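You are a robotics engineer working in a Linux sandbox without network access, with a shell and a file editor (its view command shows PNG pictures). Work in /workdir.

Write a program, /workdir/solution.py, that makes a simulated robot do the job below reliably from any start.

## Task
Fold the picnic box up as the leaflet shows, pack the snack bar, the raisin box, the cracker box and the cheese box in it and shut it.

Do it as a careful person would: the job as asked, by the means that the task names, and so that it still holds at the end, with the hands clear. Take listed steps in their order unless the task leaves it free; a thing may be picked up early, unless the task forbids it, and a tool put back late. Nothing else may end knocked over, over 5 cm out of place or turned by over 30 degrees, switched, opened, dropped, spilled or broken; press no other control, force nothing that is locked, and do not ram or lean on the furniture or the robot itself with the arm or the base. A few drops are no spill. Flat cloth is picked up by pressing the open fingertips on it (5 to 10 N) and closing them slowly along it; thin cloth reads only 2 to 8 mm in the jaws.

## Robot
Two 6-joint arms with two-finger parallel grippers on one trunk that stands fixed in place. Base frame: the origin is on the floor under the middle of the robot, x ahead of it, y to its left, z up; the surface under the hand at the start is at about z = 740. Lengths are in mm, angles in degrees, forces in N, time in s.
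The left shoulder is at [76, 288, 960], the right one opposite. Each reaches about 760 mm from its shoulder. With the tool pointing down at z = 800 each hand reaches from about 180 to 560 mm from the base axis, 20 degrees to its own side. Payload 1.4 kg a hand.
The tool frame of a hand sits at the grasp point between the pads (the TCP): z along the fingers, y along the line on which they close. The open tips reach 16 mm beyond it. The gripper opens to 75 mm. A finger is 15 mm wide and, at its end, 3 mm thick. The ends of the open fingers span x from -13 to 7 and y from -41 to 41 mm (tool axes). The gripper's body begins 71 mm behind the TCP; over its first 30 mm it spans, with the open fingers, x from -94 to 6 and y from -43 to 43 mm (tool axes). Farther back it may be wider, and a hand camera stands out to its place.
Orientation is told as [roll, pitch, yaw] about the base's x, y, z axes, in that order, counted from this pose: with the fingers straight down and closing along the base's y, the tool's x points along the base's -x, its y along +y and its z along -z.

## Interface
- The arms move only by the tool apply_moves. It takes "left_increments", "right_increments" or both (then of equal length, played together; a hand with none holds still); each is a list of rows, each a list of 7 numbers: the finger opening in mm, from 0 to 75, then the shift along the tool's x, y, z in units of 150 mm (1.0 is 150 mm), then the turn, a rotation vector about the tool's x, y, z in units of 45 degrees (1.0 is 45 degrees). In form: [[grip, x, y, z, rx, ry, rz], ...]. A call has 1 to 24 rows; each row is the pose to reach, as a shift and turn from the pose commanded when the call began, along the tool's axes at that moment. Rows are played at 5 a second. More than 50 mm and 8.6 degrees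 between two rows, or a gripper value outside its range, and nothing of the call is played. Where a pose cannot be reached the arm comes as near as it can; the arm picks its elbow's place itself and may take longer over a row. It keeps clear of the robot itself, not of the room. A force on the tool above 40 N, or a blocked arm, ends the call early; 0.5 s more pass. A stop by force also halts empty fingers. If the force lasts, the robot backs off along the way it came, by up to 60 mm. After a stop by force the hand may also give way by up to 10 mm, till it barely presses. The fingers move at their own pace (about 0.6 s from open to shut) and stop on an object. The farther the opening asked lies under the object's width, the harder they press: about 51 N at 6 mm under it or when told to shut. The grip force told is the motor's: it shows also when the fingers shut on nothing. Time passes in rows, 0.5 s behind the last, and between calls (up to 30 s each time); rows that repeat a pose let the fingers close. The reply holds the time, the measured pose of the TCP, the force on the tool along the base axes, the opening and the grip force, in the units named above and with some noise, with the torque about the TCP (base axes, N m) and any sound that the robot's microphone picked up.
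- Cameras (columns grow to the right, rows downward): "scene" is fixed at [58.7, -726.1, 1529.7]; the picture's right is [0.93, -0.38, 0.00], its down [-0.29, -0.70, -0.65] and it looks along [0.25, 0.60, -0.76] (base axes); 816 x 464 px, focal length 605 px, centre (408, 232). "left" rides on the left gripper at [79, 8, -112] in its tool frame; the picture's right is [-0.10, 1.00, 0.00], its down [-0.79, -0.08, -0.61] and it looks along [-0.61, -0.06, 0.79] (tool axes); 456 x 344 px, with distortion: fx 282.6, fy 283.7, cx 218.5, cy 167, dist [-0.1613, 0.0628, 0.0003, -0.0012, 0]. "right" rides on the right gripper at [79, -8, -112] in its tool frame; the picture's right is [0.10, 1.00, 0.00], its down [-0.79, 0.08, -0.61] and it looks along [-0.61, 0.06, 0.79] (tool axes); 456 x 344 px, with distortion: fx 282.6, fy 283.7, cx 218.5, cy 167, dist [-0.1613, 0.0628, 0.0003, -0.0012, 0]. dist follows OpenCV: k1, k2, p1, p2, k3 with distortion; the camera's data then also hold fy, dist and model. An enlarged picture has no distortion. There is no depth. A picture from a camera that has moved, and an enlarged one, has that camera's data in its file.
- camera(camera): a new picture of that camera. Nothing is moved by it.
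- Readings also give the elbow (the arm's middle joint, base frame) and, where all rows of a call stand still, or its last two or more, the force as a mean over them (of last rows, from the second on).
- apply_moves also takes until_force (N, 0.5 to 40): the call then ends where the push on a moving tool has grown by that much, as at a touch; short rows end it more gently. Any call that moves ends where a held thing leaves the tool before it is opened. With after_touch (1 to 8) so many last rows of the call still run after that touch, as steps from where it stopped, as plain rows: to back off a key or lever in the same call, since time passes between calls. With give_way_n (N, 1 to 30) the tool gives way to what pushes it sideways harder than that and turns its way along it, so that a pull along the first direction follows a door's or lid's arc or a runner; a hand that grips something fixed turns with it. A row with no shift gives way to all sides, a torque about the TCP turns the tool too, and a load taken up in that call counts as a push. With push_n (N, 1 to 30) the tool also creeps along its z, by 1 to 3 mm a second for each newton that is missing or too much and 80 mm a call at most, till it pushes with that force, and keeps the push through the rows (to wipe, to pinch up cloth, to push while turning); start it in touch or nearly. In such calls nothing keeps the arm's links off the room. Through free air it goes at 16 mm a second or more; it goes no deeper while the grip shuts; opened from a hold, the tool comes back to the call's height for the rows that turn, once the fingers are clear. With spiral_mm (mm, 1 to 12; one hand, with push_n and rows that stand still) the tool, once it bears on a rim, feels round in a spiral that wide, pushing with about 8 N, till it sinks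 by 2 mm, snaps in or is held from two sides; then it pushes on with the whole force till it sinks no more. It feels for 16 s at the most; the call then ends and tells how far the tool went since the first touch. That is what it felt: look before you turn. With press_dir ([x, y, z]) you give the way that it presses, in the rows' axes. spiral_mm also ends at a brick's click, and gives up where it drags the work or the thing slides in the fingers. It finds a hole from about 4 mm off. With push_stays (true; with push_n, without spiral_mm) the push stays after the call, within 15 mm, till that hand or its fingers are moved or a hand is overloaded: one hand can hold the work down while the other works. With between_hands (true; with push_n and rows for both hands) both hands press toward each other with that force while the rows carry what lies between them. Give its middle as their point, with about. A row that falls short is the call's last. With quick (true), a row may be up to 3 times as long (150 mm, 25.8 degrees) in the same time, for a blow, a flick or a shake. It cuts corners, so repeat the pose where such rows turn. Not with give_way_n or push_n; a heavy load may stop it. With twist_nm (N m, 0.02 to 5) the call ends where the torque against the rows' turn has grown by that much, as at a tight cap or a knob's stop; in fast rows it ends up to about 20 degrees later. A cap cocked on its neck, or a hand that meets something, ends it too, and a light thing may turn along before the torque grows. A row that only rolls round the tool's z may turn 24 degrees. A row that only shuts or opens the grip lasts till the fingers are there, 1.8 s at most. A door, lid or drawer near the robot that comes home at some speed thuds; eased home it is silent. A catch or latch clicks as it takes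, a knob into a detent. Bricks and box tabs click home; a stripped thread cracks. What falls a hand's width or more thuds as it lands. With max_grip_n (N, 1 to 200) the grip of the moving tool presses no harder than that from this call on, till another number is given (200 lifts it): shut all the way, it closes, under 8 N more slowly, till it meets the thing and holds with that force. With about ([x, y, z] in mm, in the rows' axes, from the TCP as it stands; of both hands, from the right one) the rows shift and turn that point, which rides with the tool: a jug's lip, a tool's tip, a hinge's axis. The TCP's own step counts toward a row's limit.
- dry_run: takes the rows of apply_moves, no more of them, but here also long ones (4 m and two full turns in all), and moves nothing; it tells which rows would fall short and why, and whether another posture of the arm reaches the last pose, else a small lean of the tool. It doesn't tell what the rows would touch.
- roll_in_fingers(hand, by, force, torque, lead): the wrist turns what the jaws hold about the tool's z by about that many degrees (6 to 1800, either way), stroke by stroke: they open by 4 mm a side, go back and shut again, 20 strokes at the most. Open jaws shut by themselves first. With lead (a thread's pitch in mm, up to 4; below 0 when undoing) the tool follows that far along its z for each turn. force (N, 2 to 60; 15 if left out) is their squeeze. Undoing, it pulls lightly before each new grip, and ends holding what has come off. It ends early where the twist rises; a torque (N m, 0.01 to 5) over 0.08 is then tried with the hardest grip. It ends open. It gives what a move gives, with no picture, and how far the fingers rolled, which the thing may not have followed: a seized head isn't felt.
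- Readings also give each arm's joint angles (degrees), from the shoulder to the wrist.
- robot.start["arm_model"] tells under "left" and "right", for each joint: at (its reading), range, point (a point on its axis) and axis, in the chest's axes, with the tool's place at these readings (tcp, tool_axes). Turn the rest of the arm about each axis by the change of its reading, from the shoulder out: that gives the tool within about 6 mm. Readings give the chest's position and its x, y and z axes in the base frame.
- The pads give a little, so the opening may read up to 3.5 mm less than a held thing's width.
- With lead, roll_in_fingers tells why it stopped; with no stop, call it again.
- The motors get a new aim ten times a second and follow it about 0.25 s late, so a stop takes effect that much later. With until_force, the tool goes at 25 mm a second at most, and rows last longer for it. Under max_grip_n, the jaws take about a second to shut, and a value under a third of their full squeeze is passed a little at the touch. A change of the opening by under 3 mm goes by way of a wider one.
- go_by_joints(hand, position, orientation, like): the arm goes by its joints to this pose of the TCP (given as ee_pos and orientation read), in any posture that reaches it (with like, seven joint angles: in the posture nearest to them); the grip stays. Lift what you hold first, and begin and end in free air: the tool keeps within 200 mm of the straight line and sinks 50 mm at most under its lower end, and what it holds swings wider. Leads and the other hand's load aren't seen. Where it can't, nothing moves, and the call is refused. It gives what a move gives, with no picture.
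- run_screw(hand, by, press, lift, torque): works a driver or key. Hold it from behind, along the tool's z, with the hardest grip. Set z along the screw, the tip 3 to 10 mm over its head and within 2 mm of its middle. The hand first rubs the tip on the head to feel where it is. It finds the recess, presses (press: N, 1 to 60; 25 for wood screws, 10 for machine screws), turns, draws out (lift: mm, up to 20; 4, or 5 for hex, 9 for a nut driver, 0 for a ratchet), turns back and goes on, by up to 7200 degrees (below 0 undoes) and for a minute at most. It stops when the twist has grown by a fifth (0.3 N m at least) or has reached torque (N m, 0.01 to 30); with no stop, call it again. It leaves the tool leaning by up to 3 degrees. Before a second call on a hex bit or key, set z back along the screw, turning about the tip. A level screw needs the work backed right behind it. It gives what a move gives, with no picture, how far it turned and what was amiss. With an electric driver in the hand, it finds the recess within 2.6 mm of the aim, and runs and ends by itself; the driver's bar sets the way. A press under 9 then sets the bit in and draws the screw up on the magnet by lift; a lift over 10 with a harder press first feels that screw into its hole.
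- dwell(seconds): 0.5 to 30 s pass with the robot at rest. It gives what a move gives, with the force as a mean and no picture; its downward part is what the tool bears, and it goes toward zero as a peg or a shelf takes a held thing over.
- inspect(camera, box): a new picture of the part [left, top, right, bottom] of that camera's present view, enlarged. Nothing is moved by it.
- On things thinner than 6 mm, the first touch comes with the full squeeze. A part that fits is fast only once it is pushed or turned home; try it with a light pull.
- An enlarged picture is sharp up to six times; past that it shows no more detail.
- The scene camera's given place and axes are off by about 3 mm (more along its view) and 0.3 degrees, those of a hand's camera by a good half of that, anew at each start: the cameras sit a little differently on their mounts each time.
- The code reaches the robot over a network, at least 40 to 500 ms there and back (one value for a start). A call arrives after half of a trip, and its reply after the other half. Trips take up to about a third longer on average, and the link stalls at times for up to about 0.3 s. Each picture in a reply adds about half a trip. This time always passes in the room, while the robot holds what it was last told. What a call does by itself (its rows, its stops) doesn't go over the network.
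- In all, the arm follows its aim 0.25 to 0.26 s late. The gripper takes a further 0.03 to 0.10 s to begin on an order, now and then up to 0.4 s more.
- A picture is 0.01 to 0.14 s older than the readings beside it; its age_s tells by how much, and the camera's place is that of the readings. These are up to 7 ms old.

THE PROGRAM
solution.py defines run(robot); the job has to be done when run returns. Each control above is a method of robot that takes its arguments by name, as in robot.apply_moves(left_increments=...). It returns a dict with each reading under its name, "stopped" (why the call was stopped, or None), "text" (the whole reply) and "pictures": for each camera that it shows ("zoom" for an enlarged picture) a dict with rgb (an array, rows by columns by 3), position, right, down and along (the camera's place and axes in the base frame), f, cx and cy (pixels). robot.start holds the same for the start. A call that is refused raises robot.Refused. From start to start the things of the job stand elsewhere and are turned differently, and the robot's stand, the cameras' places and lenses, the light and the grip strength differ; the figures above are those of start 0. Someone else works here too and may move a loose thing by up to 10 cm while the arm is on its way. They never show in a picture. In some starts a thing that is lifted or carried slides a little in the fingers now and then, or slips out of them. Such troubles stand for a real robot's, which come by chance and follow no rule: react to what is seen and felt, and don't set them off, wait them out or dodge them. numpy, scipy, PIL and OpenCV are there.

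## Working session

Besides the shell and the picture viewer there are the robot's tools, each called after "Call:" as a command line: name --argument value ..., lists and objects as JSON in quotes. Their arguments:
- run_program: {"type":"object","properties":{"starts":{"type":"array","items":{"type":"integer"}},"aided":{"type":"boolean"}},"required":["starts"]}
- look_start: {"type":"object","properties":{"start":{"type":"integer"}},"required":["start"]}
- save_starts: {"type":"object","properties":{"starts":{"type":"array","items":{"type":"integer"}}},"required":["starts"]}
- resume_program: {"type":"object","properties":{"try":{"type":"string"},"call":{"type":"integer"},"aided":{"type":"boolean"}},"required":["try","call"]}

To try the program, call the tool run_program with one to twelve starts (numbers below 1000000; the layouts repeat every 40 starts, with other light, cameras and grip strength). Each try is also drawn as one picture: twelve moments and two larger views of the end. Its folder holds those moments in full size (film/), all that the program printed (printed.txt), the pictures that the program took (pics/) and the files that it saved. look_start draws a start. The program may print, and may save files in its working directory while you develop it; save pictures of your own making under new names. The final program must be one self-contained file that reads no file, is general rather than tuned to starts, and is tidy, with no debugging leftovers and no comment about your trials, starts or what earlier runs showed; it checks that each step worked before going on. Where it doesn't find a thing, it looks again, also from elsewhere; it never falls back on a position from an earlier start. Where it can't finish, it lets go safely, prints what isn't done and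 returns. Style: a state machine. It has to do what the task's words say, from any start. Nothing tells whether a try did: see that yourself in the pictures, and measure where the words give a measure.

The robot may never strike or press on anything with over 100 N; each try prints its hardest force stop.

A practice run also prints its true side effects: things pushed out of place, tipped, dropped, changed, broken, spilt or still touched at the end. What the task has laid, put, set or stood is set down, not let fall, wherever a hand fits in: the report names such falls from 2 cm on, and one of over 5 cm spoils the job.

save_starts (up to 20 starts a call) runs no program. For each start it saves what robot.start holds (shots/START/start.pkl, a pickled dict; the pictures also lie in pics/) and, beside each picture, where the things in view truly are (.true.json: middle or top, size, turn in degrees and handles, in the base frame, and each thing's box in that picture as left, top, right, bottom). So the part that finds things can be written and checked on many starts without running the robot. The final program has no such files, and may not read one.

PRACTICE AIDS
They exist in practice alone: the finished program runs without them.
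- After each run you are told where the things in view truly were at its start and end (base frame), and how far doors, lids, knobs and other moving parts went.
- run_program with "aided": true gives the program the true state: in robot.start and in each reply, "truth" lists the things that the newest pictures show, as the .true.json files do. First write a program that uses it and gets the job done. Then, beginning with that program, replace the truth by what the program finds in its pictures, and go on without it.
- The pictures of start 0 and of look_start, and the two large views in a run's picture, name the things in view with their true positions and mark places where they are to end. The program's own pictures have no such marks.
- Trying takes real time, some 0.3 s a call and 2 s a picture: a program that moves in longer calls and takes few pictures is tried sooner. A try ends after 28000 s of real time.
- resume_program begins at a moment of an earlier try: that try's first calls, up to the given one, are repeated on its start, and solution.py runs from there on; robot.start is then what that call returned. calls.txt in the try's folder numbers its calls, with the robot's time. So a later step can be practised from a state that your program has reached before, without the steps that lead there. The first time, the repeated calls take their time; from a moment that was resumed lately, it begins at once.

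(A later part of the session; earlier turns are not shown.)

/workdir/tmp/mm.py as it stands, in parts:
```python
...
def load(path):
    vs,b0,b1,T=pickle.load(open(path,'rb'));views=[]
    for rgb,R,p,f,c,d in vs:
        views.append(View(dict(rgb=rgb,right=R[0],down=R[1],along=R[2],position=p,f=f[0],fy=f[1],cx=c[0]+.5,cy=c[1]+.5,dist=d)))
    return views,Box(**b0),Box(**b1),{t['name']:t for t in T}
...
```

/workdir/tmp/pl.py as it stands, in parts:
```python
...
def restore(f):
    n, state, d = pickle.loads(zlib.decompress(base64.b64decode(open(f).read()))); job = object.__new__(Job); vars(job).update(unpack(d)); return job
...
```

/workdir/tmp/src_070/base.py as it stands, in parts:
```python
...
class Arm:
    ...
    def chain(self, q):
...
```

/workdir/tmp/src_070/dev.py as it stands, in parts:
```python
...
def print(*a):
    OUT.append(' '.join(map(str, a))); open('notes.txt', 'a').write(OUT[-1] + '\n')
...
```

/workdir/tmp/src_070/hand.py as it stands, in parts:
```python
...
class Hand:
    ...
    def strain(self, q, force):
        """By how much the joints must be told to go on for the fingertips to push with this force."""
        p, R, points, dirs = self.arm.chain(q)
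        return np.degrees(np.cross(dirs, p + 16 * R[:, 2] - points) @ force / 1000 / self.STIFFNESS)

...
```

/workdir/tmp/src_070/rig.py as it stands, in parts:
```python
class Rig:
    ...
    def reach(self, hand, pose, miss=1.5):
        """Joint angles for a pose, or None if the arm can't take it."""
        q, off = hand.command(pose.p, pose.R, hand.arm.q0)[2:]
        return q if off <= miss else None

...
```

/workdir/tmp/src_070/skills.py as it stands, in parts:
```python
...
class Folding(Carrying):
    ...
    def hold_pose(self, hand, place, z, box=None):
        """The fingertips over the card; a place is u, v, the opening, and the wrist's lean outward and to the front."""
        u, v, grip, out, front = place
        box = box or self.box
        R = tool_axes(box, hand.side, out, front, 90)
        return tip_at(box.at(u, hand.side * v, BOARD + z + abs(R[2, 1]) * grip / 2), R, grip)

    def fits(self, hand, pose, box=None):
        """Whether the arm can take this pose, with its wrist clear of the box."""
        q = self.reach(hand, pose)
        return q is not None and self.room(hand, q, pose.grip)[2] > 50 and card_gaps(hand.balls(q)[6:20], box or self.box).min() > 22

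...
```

```bash
cd /workdir && python3 tmp/tr.py runs/070_start66 63 95 xxx | cut -c1-220; python3 - <<'E'
import pickle,numpy as np
L=pickle.load(open('runs/070_start66/log.pkl','rb'))
for n,name,r,qs in L:
    if n in (64,65,66,71,72,73,79,80):
        print(n,np.round(r['left_joint angles']),np.round(qs[0]),np.round(r['right_joint angles']),np.round(qs[1]))
E
cat src/hand.py src/geo.py
```

```text
64 apply ([326.0, 108.0], -2.0) {} L [330. 255. 772.] [-0.8, 0.5, 1.3] R [319. -33. 773.] [-2.6, -3.2, 0.9]
65 apply ([326.0, 108.0], -2.0) {} L [329. 254. 757.] [1.5, 0.4, 20.5] R [319. -33. 760.] [-0.3, -0.5, 20.7]
66 apply ([320.0, 65.0], -4.0) {} L [411. 157. 760.] [-3.1, 2.0, 0.9] R [304. -85. 758.] [3.9, 8.5, 19.0]
67 apply ([317.0, 64.0], -3.0) {} L [385. 181. 774.] [-0.8, -0.7, -1.8] R [295. -92. 776.] [0.8, -0.1, -1.9]
68 apply ([317.0, 64.0], -3.0) {} L [298. 228. 895.] [1.0, -0.7, -0.3] R [ 300. -137.  893.] [2.8, 1.5, -1.0]
71 apply ([317.0, 64.0], -3.0) {} L [329. 212. 773.] [1.0, -0.1, 1.5] R [309. -76. 774.] [-3.1, -2.4, 1.0]
72 apply ([317.0, 64.0], -3.0) {} L [326. 212. 757.] [-0.6, 0.4, 19.2] R [307. -78. 760.] [-0.4, -1.5, 20.6]
73 apply ([318.0, 61.0], -4.0) {} L [420. 166. 761.] [-3.1, 2.7, 1.3] R [302. -87. 758.] [3.7, 7.0, 15.3]
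74 apply ([316.0, 61.0], -4.0) {} L [385. 182. 773.] [-0.1, 0.4, -1.8] R [295. -93. 775.] [0.7, 0.6, -1.9]
75 apply ([316.0, 61.0], -4.0) {} L [299. 225. 892.] [3.4, -1.4, 0.3] R [ 300. -136.  895.] [2.3, 1.7, -1.1]
78 apply ([316.0, 61.0], -4.0) {} L [325. 207. 771.] [-0.9, 0.9, 1.2] R [305. -79. 774.] [0.0, -1.4, 1.8]
79 apply ([316.0, 61.0], -4.0) {} L [325. 208. 757.] [-1.7, 0.0, 21.9] R [304. -80. 759.] [-1.6, -0.4, 19.3]
80 apply ([317.0, 60.0], -4.0) {} L [421. 167. 762.] [-4.3, 1.3, 1.0] R [299. -87. 759.] [4.4, 6.8, 20.4]
81 apply ([316.0, 59.0], -4.0) {} L [385. 182. 773.] [-0.2, 0.1, -1.9] R [295. -92. 776.] [1.5, 2.3, -2.5]
82 apply ([316.0, 59.0], -4.0) {} L [299. 229. 891.] [3.3, -2.0, -0.7] R [ 298. -137.  894.] [4.5, 2.1, -0.6]
85 apply ([316.0, 59.0], -4.0) {} L [327. 208. 772.] [1.0, 0.7, 1.5] R [305. -80. 773.] [-2.7, -2.4, 1.5]
86 apply ([316.0, 59.0], -4.0) {} L [326. 208. 757.] [1.8, 0.0, 18.6] R [303. -81. 759.] [-1.3, -1.2, 21.2]
87 apply ([317.0, 59.0], -4.0) {} L [420. 168. 761.] [-2.0, 1.2, 0.8] R [300. -88. 758.] [2.0, 4.0, 19.2]
88 apply ([315.0, 58.0], -4.0) {} L [385. 183. 773.] [0.1, 0.4, -1.8] R [295. -91. 776.] [3.2, 2.7, -2.5]
89 apply ([315.0, 58.0], -4.0) {} L [299. 225. 892.] [3.1, -1.3, 0.5] R [ 300. -136.  894.] [0.8, -0.1, -0.6]
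92 apply ([315.0, 58.0], -4.0) {} L [325. 204. 772.] [0.1, 0.3, 1.1] R [305. -81. 774.] [-1.6, -1.4, 2.1]
93 apply ([315.0, 58.0], -4.0) {} L [324. 206. 757.] [-0.4, -0.9, 22.7] R [304. -83. 760.] [0.7, 1.8, 18.5]
94 apply ([316.0, 58.0], -4.0) {} L [422. 168. 763.] [-3.1, 1.7, 0.8] R [299. -90. 758.] [4.0, 6.3, 19.5]
95 apply ([314.0, 58.0], -4.0) {} L [385. 183. 773.] [-0.8, -0.2, -1.3] R [296. -92. 776.] [0.0, -0.3, -2.4]
64 [ 13.  21.   0. 132.  27.  81. -80.] [ 13.  21. 131.  28.  81. -80.] [ 47.  35.   0. 108.  28.  83. -43.] [ 47.  35. 108.  29.  83. -43.]
65 [ 13.  24.   0. 132.  24.  81. -79.] [ 13.  25. 133.  24.  80. -80.] [ 47.  37.   0. 108.  26.  83. -42.] [ 47.  38. 109.  26.  83. -43.]
66 [ 23.  35.   0. 111.  28.  77. -89.] [ 23.  35. 112.  28.  77. -89.] [ 42.  28.   0. 125.  14.  84. -31.] [ 42.  29. 126.  23.  87. -31.]
71 [ 21.  22.   0. 129.  28.  81. -73.] [ 22.  22. 130.  27.  81. -73.] [ 44.  28.   0. 119.  24.  82. -45.] [ 44.  28. 119.  24.  83. -45.]
72 [ 22.  25.   0. 130.  24.  81. -72.] [ 22.  26. 131.  23.  81. -73.] [ 44.  31.   0. 120.  22.  82. -45.] [ 44.  31. 120.  21.  82. -45.]
73 [ 23.  35.   0. 112.  27.  80. -90.] [ 23.  35. 112.  27.  80. -90.] [ 42.  28.   0. 126.  15.  84. -31.] [ 43.  29. 126.  23.  85. -30.]
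79 [ 22.  25.   0. 130.  24.  81. -72.] [ 22.  26. 131.  23.  81. -73.] [ 44.  30.   0. 120.  21.  82. -44.] [ 44.  31. 121.  21.  82. -44.]
80 [ 23.  35.   0. 112.  27.  80. -90.] [ 23.  35. 112.  27.  80. -90.] [ 43.  28.   0. 126.  15.  84. -31.] [ 43.  29. 126.  23.  85. -30.]


def read_pose(reading, name):
    turn = Rot.from_euler("xyz", reading[name + "_orientation"], degrees=True).as_matrix()
    return np.array(reading[name + "_ee_pos"], float), turn @ DOWN


def find_tip(view, px):
    """The apex of a dark fingertip near this pixel, or None."""
    x, y = np.round(px).astype(int)
    patch = cv2.resize(view.light[y - 16:y + 20, x - 18:x + 18], None, fx=4, fy=4)
    finger, ground = np.percentile(patch[100:], 10), np.percentile(patch[:60], 25)
    if ground < 1.5 * finger + 5:
        return None
    labels = cv2.connectedComponents((patch < (finger + ground) / 2).astype(np.uint8))[1]
    mask = labels == np.bincount(labels[-1], minlength=2)[1:].argmax() + 1
    top = np.argmax(mask.sum(1) >= 12)
    if not 4 <= top < 100 or mask[top + 12].sum() > 48:
        return None
    return vec(x - 18, y - 16) + (vec(np.nonzero(mask[top:top + 10])[1].mean(), top) - 1.5) / 4


class Hand:
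    """One arm with its gripper and camera, and what is known of the errors of its readings.

    The errors are: offsets of the six joints, a shift of the base, the sag of three joints, and the camera's seat."""

    SPREAD = vec(0.7, 0.7, 0.7, 3, 3, 3, 15, 5, 4, 0.4, 0.5, 0.5, 1.5, 1.5, 1.5, 0.25, 0.25, 0.25)
    STIFFNESS = vec(220, 280, 180, 25, 17, 7)

    def __init__(self, start, name):
        self.name, self.side = name, 1 if name == "left" else -1
        self.arm = Arm(start, name)
        self.errors = np.zeros(len(self.SPREAD))
        self.aim = read_pose(start, name)
        self.q = self.arm.solve(*self.aim)[0]
        self.grip, self.goal, self.load = start[name + "_opening"], None, np.zeros((0, 4))
        view = View(start["pictures"][name])
        self.eye, self.eye_axes = (view.p - self.aim[0]) @ self.aim[1], view.R @ self.aim[1]
        self.cast = colour_cast(view.rgb)

    def true_pose(self, p, R, q, errors=None):
        """Where the tool truly is when it reads p and R, at the joint angles q."""
        e = self.errors if errors is None else errors
        p0, R0, points, dirs = self.arm.chain(q)
        masses = np.array([(points[1] + points[2]) / 2, (points[2] + points[3]) / 2, points[4], p0 + R0 @ vec(-43, 0, -130)])
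        share = vec(1.4, 1.0, 0.45, 0.9) * (np.arange(6)[:, None] < vec(2, 3, 4, 6))
        lever = share @ masses - share.sum(1)[:, None] * points
        torque = 0.0098 * (lever[:, 0] * dirs[:, 1] - lever[:, 1] * dirs[:, 0])
        dq = e[:6] + vec(0, 0, 0, 0.2, 0.15, 0.2) * np.tanh(torque / 0.05)
        dq[1:4] += (e[9:12] + vec(0.2, 1.2, 0.3)) * torque[1:4] / vec(8, 5, 1.5)
        p1, R1 = self.arm.chain(q + dq)[:2]
        return p + p1 - p0 + e[6:9], R1 @ R0.T @ R

    def command(self, p, R, q):
        """The pose to ask for so that the tool truly comes to p and R, its joint angles, and by how much they miss."""
        pc, Rc = p, R
        for _ in range(3):
            q, miss = self.arm.solve(pc, Rc, q)
            pt, Rt = self.true_pose(pc, Rc, q)
            pc, Rc = pc + p - pt, R @ Rt.T @ Rc
        return pc, Rot.from_matrix(Rc).as_matrix(), q, miss

    def pose(self):
        """The true pose that the hand is told to keep."""
        return self.goal or Pose(*self.true_pose(*self.aim, self.q), self.grip)

    def increments(self, rows):
        """The robot's rows for these rows of (joint angles, opening), whose last becomes the hand's aim."""
        (p0, R0), self.goal, out = self.aim, None, []
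        for self.q, self.grip in rows:
            self.aim = p, R = self.arm.chain(self.q)[:2]
            out.append(np.r_[np.clip(self.grip, 0, 75), (p - p0) @ R0 / 150, np.degrees(logm(R0.T @ R)) / 45].tolist())
        return out

    def strain(self, q, force):
        """By how much the joints must be told to go on for the fingertips to push with this force."""
        p, R, points, dirs = self.arm.chain(q)
        return np.degrees(np.cross(dirs, p + 16 * R[:, 2] - points) @ force / 1000 / self.STIFFNESS)

    def balls(self, q=None, grip=None):
        q = self.q if q is None else q
        balls = arm_balls(self.arm, q + self.errors[:6], self.name, self.grip if grip is None else grip, self.load)
        return balls + np.r_[self.errors[6:9] - 3 * EZ, 0]

    def reading_of(self, view):
        R = view.R.T @ self.eye_axes
        p = view.p - R @ self.eye
        return p, R, self.arm.solve(p, R, self.q)[0]

    def tip_pixels(self, view, errors):
        """Where the tips of the open fingers are to be seen."""
        tips = np.array([(4.7, -39.85, 16), (4.7, 39.85, 16)])
        return view.project(tips, self.eye_axes @ expm(np.radians(errors[15:18])), self.eye + errors[12:15])[0]

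    def tips_in(self, views):
        """Where the tips of the open fingers are seen, or None."""
        found = [[find_tip(view, px) for px in self.tip_pixels(view, 0 * self.errors)] for view in views]
        found = [pair for pair in found if all(px is not None for px in pair)]
        return np.median(found, 0) if len(found) > 1 else None

    def camera(self, reading, errors=None):
        """The true axes and place of the hand's camera at this reading."""
        e = self.errors if errors is None else errors
        p, R = self.true_pose(*reading, e)
        return self.eye_axes @ expm(np.radians(e[15:18])) @ R.T, p + R @ (self.eye + e[12:15])


def calibrate(sightings, hands, box):
    """Find both arms' errors and the box's pose from where the cameras saw themselves to be.

    A sighting is (hand or None for the scene camera, reading, view, shift and turn, weight).
    Gives the box, the scene camera's shift and turn, and the disagreement left in each sighting."""
    n = len(Hand.SPREAD)
    spread = np.r_[Hand.SPREAD, Hand.SPREAD, 4, 4, 4, 0.3, 0.3, 0.3, 30, 30, 10]
    jitter = np.diag(vec(0.6, 0.6, 0.6, 0.2, 0.2, 0.2) ** 2)
    views = [[s[2] for s in sightings if s[0] is hand] for hand in hands]
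    tips = [hand.tips_in(seen) for hand, seen in zip(hands, views)]
    roots = [np.linalg.cholesky(np.linalg.inv(np.linalg.inv(s[4]) + jitter)).T for s in sightings]

    def errors(x):
        turn, centre, out = rot(EZ, x[-1]), box.at(0, 0, 0), []
        for (hand, reading, view, moved, _), root in zip(sightings, roots):
            if hand is None:
                R, p = view.R @ expm(np.radians(x[2 * n + 3:2 * n + 6])).T, view.p + x[2 * n:2 * n + 3]
            else:
                R, p = hand.camera(reading, x[hands.index(hand) * n:][:n])
            R, p = R @ turn, centre + turn.T @ (p - centre - vec(x[-3], x[-2], 0))
            model = np.r_[p + 150 * R[2] - view.p - 150 * view.R[2], np.degrees(cv2.Rodrigues(R.T @ view.R)[0].ravel())]
            out.append(root @ (model - moved))
        for i, hand in enumerate(hands):
            if tips[i] is not None:
                out.append((hand.tip_pixels(views[i][0], x[i * n:][:n]) - tips[i]).ravel() / 0.7)
        return np.concatenate(out)

    x = np.zeros(len(spread))
    for soft in (50, 8, 3):
        x = settle(errors, x, spread, soft, 2)[0]
    for i, hand in enumerate(hands):
        hand.errors = x[i * n:][:n]
    return Box(box.x + x[-3], box.y + x[-2], box.yaw + x[-1]), x[2 * n:2 * n + 6], np.abs(errors(x)[:6 * len(sightings)]).reshape(-1, 6).max(1)


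def hand_points(hand, grip):
    """Balls (x, y, z, radius) that cover a gripper, in its tool frame."""
    out = [(-43, 0, z, 31) for z in (-110, -135, -160)]
    out += [(79, 8 if hand == "left" else -8, -112, 20), (45, 0, -115, 8), (15, 0, -118, 8), (-80, 0, -100, 18)]
    out += [(x, y, -80, 11) for x in (-84, -55, -28, -3) for y in (-35, 0, 35)]
    for s in (-1, 1):
        for x, y, z, r in ((-1, 1, 13, 3), (0, 2, 2, 4), (-13, 2, 2, 4), (-2, 5, -15, 6), (-29, 5, -15, 6), (-4, 9, -35, 9),
                           (-25, 9, -35, 9), (-45, 9, -35, 9), (-7, 14, -58, 12), (-35, 14, -58, 12), (-62, 14, -58, 12), (-88, 14, -62, 11)):
            out.append((x, s * (y + grip / 2), z, r))
    return np.array(out, float)


def arm_balls(arm, q, hand, grip, load):
    """Balls (x, y, z, radius) that cover a whole arm at these joint angles, and the load in its fingers."""
    p, R, P, D = arm.chain(q)
    shoulder, elbow, wrist = P[1], P[2], P[3]
    along = unit(wrist - elbow)
    knee = elbow + 14 * along + 58 * np.cross(along, D[2])
    out = [np.r_[shoulder + (elbow - shoulder) * t, 36] for t in (0.2, 0.4, 0.6, 0.8)]
    out += [np.r_[elbow, 50], np.r_[knee, 45], np.r_[wrist, 44]]
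    out += [np.r_[knee + (wrist - knee) * t, 35] for t in (0.2, 0.4, 0.6, 0.8)]
    centre = p + R @ vec(-43, 0, -167)
    out += [np.r_[P[4] + unit(P[4] - centre) * d, 35] for d in (0, 25)] + [np.r_[(wrist + P[4]) / 2, 36]]
    h = np.vstack([hand_points(hand, grip), load])
    return np.vstack([out, np.column_stack([h[:, :3] @ R.T + p, h[:, 3]])])


def gap(a, b):
    return (np.linalg.norm(a[:, None, :3] - b[None, :, :3], axis=2) - a[:, None, 3] - b[None, :, 3]).min()


def stand_gap(balls):
    """Distance of these balls from the robot's own platform and mast."""
    d = np.maximum(np.abs(balls[:, :3] - vec(35, 0, 835)) - vec(120, 445, 27), 0)
    mast = np.hypot(balls[:, 0] + 40, balls[:, 1]) - 45
    return (np.minimum(np.linalg.norm(d, axis=1), mast) - balls[:, 3]).min()


def card_gaps(balls, box):
    """Distance of these balls from each panel."""
    out = []
    for R, t, name in zip(*box.frames(), NAMES):
        outline, c = PANELS[name][3], (balls[:, :3] - t) @ R
        side = np.roll(outline, -1, 0) - outline
        normal = np.c_[side[:, 1], -side[:, 0]] / np.linalg.norm(side, axis=1)[:, None]
        beside = np.maximum((c[:, :2] @ normal.T - (outline * normal).sum(1)).max(1), 0)
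        out.append((np.hypot(beside, np.maximum(np.abs(c[:, 2] - BOARD / 2) - BOARD / 2, 0)) - balls[:, 3]).min())
    return np.array(out)
```

```bash
cd /workdir && cat > tmp/sl.py <<'E'
import sys,pickle,glob,re,numpy as np
for d in sorted(glob.glob('runs/%s_start*'%sys.argv[1])):
    L={n:r for n,name,r,qs in pickle.load(open(d+'/log.pkl','rb'))}
    ns=[int(l.split()[0]) for l in open(d+'/notes.txt') if ' slid ' in l][:7]
    print(d[5:])
    for n in ns:
        def b(k):
            t=[t for t in L[k]['truth'] if t['name']=='picnic box'];return (*t[0]['centre'][:2],t[0]['yaw']+90) if t else None
        s=''
        for h in('left','right'):
            s+=' %s mv %s N %d->%d F %s'%(h[0],np.round(np.array(L[n][h+'_ee_pos'])-L[n-1][h+'_ee_pos']).astype(int),L[n-1][h+'_wrist_force'][2],L[n][h+'_wrist_force'][2],np.round(L[n][h+'_wrist_force'][:2]).astype(int))
        print('  ',n,b(n-1),b(n+1),s)
E
python3 tmp/sl.py 070
```

```text
070_start60
   76 (372.0, 29.0, 34.0) (351.0, -38.0, 20.0)  l mv [ 13 -72   3] N 23->6 F [-5  5] r mv [-56 -89  -2] N 15->16 F [7 7]
070_start62
   79 (413.0, -10.0, -17.0) (367.0, 29.0, -19.0)  l mv [-54  47  -3] N 15->17 F [ 8 -7] r mv [-66  53   0] N 17->19 F [ 7 -3]
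   86 (367.0, 29.0, -19.0) (360.0, 33.0, -19.0)  l mv [-11   8  -2] N 13->19 F [ 6 -5] r mv [-13   9   0] N 19->17 F [ 8 -4]
070_start63
   66 (321.0, 19.0, -18.0) (332.0, 44.0, -20.0)  l mv [18 29  0] N 19->12 F [-5 -4] r mv [41 48  5] N 24->0 F [-2 -3]
070_start65
   71 (367.0, 30.0, -8.0) (353.0, 40.0, -14.0)  l mv [ 3 10  0] N 16->14 F [-1 -5] r mv [-38  19   0] N 19->17 F [ 9 -3]
070_start66
   66 (326.0, 108.0, -2.0) (317.0, 64.0, -3.0)  l mv [ 82 -97   3] N 20->0 F [-3  2] r mv [-15 -52  -1] N 20->19 F [4 8]
   73 (317.0, 64.0, -3.0) (316.0, 61.0, -4.0)  l mv [ 94 -46   4] N 19->1 F [-3  3] r mv [ -6 -10  -1] N 20->15 F [4 7]
   80 (316.0, 61.0, -4.0) (316.0, 59.0, -4.0)  l mv [ 96 -41   5] N 21->1 F [-4  1] r mv [-4 -7 -1] N 19->20 F [4 7]
   87 (316.0, 59.0, -4.0) (315.0, 58.0, -4.0)  l mv [ 94 -41   4] N 18->0 F [-2  1] r mv [-4 -7 -1] N 21->19 F [2 4]
   94 (315.0, 58.0, -4.0) (314.0, 58.0, -4.0)  l mv [ 98 -38   6] N 22->0 F [-3  2] r mv [-5 -6 -1] N 18->19 F [4 6]
   110 (314.0, 58.0, -4.0) (310.0, 57.0, -3.0)  l mv [ 86 -40   5] N 21->0 F [ 3 -1] r mv [-8 -3 -1] N 18->21 F [7 3]
   117 (310.0, 57.0, -3.0) (308.0, 56.0, -4.0)  l mv [ 90 -37   4] N 20->2 F [-1  0] r mv [-7 -4 -1] N 22->15 F [7 4]
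070_start67
   76 (424.0, -61.0, 23.0) (364.0, -48.0, 20.0)  l mv [-59  22  -3] N 15->18 F [ 8 -4] r mv [-92  22  -1] N 16->15 F [ 7 -1]
   83 (364.0, -48.0, 20.0) (356.0, -44.0, 19.0)  l mv [-10   8  -2] N 18->20 F [ 7 -5] r mv [-17   7  -1] N 13->15 F [10 -2]
070_start68
   75 (284.0, 28.0, 9.0) (302.0, -42.0, 17.0)  l mv [   0 -100    1] N 21->1 F [0 1] r mv [ 45 -80   1] N 19->4 F [-3  2]
070_start69
   66 (275.0, 53.0, -14.0) (291.0, 37.0, -12.0)  l mv [ 72 -31   5] N 22->0 F [-2  0] r mv [ 25 -18   1] N 21->13 F [-4  4]
   73 (291.0, 37.0, -12.0) (291.0, 40.0, -13.0)  l mv [59 -6  4] N 22->0 F [-3  1] r mv [-2  7  1] N 22->10 F [ 0 -6]
070_start70
   76 (399.0, 15.0, 14.0) (362.0, -27.0, 17.0)  l mv [-53 -54   1] N 15->14 F [6 5] r mv [-32 -43   0] N 18->17 F [4 8]
   83 (362.0, -27.0, 17.0) (355.0, -33.0, 18.0)  l mv [-14 -10   0] N 18->15 F [6 4] r mv [-10 -10  -2] N 14->16 F [4 6]
070_start71
   75 (312.0, 33.0, 2.0) (326.0, -38.0, 16.0)  l mv [-22 -88   2] N 26->17 F [0 6] r mv [ 72 -80   1] N 22->0 F [-3 -1]
070_start72
   75 (318.0, -54.0, 29.0) (318.0, -52.0, 28.0)  l mv [73 17  1] N 19->1 F [-3  2] r mv [-7  0 -1] N 17->17 F [6 0]
   82 (318.0, -52.0, 28.0) (323.0, -49.0, 25.0)  l mv [69 13  1] N 19->0 F [-3  2] r mv [-8  1 -1] N 17->19 F [5 2]
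   89 (323.0, -49.0, 25.0) (330.0, -45.0, 21.0)  l mv [30 13  0] N 20->10 F [-8  0] r mv [-7  0 -2] N 16->18 F [4 0]
070_start73
   83 (277.0, 91.0, -9.0) (286.0, 57.0, -9.0)  l mv [ 78 -80   3] N 20->0 F [-2  1] r mv [ 10 -42  -1] N 23->16 F [-2  7]
   90 (286.0, 57.0, -9.0) (285.0, 57.0, -8.0)  l mv [ 75 -39   5] N 21->0 F [-2  1] r mv [-3 -6 -1] N 20->19 F [2 7]
   97 (285.0, 57.0, -8.0) (283.0, 56.0, -8.0)  l mv [ 75 -39   4] N 20->0 F [-2  0] r mv [-3 -7 -1] N 20->19 F [2 6]
   104 (283.0, 56.0, -8.0) (282.0, 55.0, -8.0)  l mv [ 81 -37   6] N 20->0 F [-1  0] r mv [-3 -6 -1] N 20->20 F [2 6]
   111 (282.0, 55.0, -8.0) (281.0, 54.0, -8.0)  l mv [ 82 -35   6] N 23->0 F [-2  1] r mv [-3 -6 -1] N 23->18 F [2 5]
   127 (281.0, 54.0, -8.0) (282.0, 54.0, -8.0)  l mv [ 87 -35   7] N 24->2 F [-3  1] r mv [-2 -6 -1] N 21->17 F [2 4]
   134 (282.0, 54.0, -8.0) (282.0, 53.0, -8.0)  l mv [ 86 -36   8] N 24->0 F [-3  1] r mv [-2 -6  0] N 26->17 F [0 4]
```

```bash
cd /workdir && cat tmp/pl.py; cat > tmp/k1.py <<'E'
exec(open('tmp/pl.py').read())
job=restore('runs/070_start66/snap_back_wall_63.txt')
for hand in job.hands:
  for place in ((0,140,0,10,0),(0,140,0,10,15),(0,140,0,10,30),(0,140,0,25,0),(0,140,0,10,-15)):
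    p=job.hold_pose(hand,place,0); q=job.reach(hand,p)
    if q is None: print(place,'no');continue
    def tip(q):
        a,R=hand.arm.chain(q)[:2];return a+16*R[:,2]
    C=np.array([tip(q+hand.strain(q,f*0.1))-tip(q) for f in np.eye(3)])*10
    print(hand.name,place,job.fits(hand,p),np.round(C,2).tolist())
E
python3 tmp/k1.py
```

```text
exec(open('/workdir/tmp/mm.py').read())
exec("def pack(o):"+open("/workdir/src/dev.py").read().split("def pack(o):")[1].split("def snap")[0])
def restore(f):
    n, state, d = pickle.loads(zlib.decompress(base64.b64decode(open(f).read()))); job = object.__new__(Job); vars(job).update(unpack(d)); return job
if __name__=='__main__':
    J=restore('runs/069_start44/snap_right_side_182.txt');log={n:(r,q) for n,_,r,q in pickle.load(open('runs/069_start44/log.pkl','rb'))}
    J.box=load('runs/069_start44/m195.pkl')[2];print(show(J.box))
    for h,q in zip(J.hands,log[198][1]): h.q=q;h.aim=h.arm.chain(q)[:2];h.goal=None
    h=J.hands[1];h.grip=48;J.hands[0].grip=0
    goal=drawn_back(J.rise_pose(h,J.box.folds['right outer'],clear=14),40)
    rows=J.plan(h,goal);i=NAMES.index('right inner')
    for q,g in [(h.q,48)]+rows:
        p,R=h.arm.chain(q)[:2];print(q.round(),J.box.local(tip_of(Pose(*h.true_pose(p,R,q),g))).round(),round(g),card_gaps(h.balls(q,g),J.box)[i].round(),J.room(h,q,g).round())
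    print(log[199][0]['text'][:600])
(412.0, 6.0, 4.7, {'fl': 0, 'fr': 84, 'ba': 84, 'li': 0, 'tu': 0, 'LFE': 131, 'LBE': 87, 'LW': 0, 'LO': 0, 'LT': 0, 'LI': 0, 'RFE': 121, 'RBE': 66, 'RW': 0, 'RO': 40, 'RT': 0, 'RI': 0})
[ -1.  74.  19.  86.  24. -79.] [ 147. -179.  148.] 48 83.0 [111.  45. 195. 263. 154.  15.]
[ -2.  71.  27.  83.  26. -73.] [ 138. -189.  140.] 43 74.0 [110.  47. 202. 267. 141.  23.]
[ -3.  67.  34.  79.  28. -66.] [ 127. -198.  133.] 38 67.0 [110.  49. 208. 270. 129.  30.]
[ -4.  64.  42.  76.  29. -60.] [ 114. -206.  126.] 34 54.0 [111.  52. 215. 271. 121.  38.]
[ -5.  61.  50.  73.  31. -54.] [  99. -213.  120.] 29 43.0 [112.  43. 222. 271. 117.  46.]
[ -5.  58.  57.  69.  33. -48.] [  83. -219.  114.] 24 32.0 [106.  32. 228. 269. 120.  53.]
[ -6.  54.  65.  66.  35. -42.] [  64. -225.  108.] 19 28.0 [100.  28. 234. 267. 123.  61.]
[ -7.  51.  72.  63.  36. -36.] [  44. -229.  102.] 14 27.0 [ 96.  27. 232. 264. 121.  68.]
[ -8.  48.  80.  59.  38. -30.] [  22. -232.   96.] 10 26.0 [ 91.  26. 207. 260. 122.  76.]
[ -9.  44.  87.  56.  40. -24.] [  -1. -233.   91.] 5 24.0 [ 88.  24. 182. 257. 129.  83.]
[-10.  41.  95.  53.  42. -17.] [ -25. -234.   86.] 0 25.0 [ 84.  25. 158. 255. 134.  91.]
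time_s: 415.6
left_ee_pos: [333.0, 60.7, 795.6]
left_orientation: [7.9, -30.8, -87.1]
left_wrist_force: [0.1, 0.2, 7.9]
left_wrist_torque: [-0.01, -0.07, 0.0]
left_opening: 2.3
left_finger_force: 52.0
left_joint angles: [38.0, 19.4, 0.0, 131.0, 2.4, 72.9, -42.7]
left_elbow: [144.9, 234.0, 1208.8]
right_ee_pos: [414.2, -241.9, 837.8]
right_orientation: [48.9, -4.9, 1.9]
right_wrist_force: [1.2, -0.1, 0.2]
right_wrist_torque: [0.08, -0.08, 0.01]
right_opening: 0.0
right_finger_force: 39.9
right_joint angles: [-9.5, 41.5, 0.0, 94.4, 52.3, 41.5, -17.3]
right_elbow: [252.2, -331.9, 1158.0]
right jo
left (0, 140, 0, 10, 0) True [[4.25, -0.4, 0.5], [-0.4, 2.48, 0.04], [0.49, 0.04, 0.36]]
left (0, 140, 0, 10, 15) True [[4.09, -0.52, 1.32], [-0.52, 2.53, -0.07], [1.32, -0.07, 0.58]]
left (0, 140, 0, 10, 30) True [[3.45, -0.65, 1.8], [-0.65, 2.6, -0.15], [1.8, -0.15, 1.06]]
left (0, 140, 0, 25, 0) True [[4.3, -0.07, 0.45], [-0.07, 2.33, -0.41], [0.45, -0.41, 0.41]]
left (0, 140, 0, 10, -15) True [[3.9, -0.26, -0.39], [-0.26, 2.45, 0.15], [-0.4, 0.14, 0.54]]
right (0, 140, 0, 10, 0) True [[3.47, 0.62, 0.61], [0.62, 3.34, 0.55], [0.61, 0.55, 0.67]]
right (0, 140, 0, 10, 15) True [[2.99, 0.54, 1.16], [0.55, 3.54, 0.68], [1.16, 0.68, 0.91]]
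right (0, 140, 0, 10, 30) True [[2.22, 0.32, 1.38], [0.32, 3.54, 0.63], [1.37, 0.63, 1.28]]
right (0, 140, 0, 25, 0) True [[3.7, 0.59, 0.82], [0.59, 3.0, 1.11], [0.82, 1.11, 0.87]]
right (0, 140, 0, 10, -15) True [[3.48, 0.53, -0.1], [0.53, 3.06, 0.34], [-0.1, 0.33, 0.72]]
```

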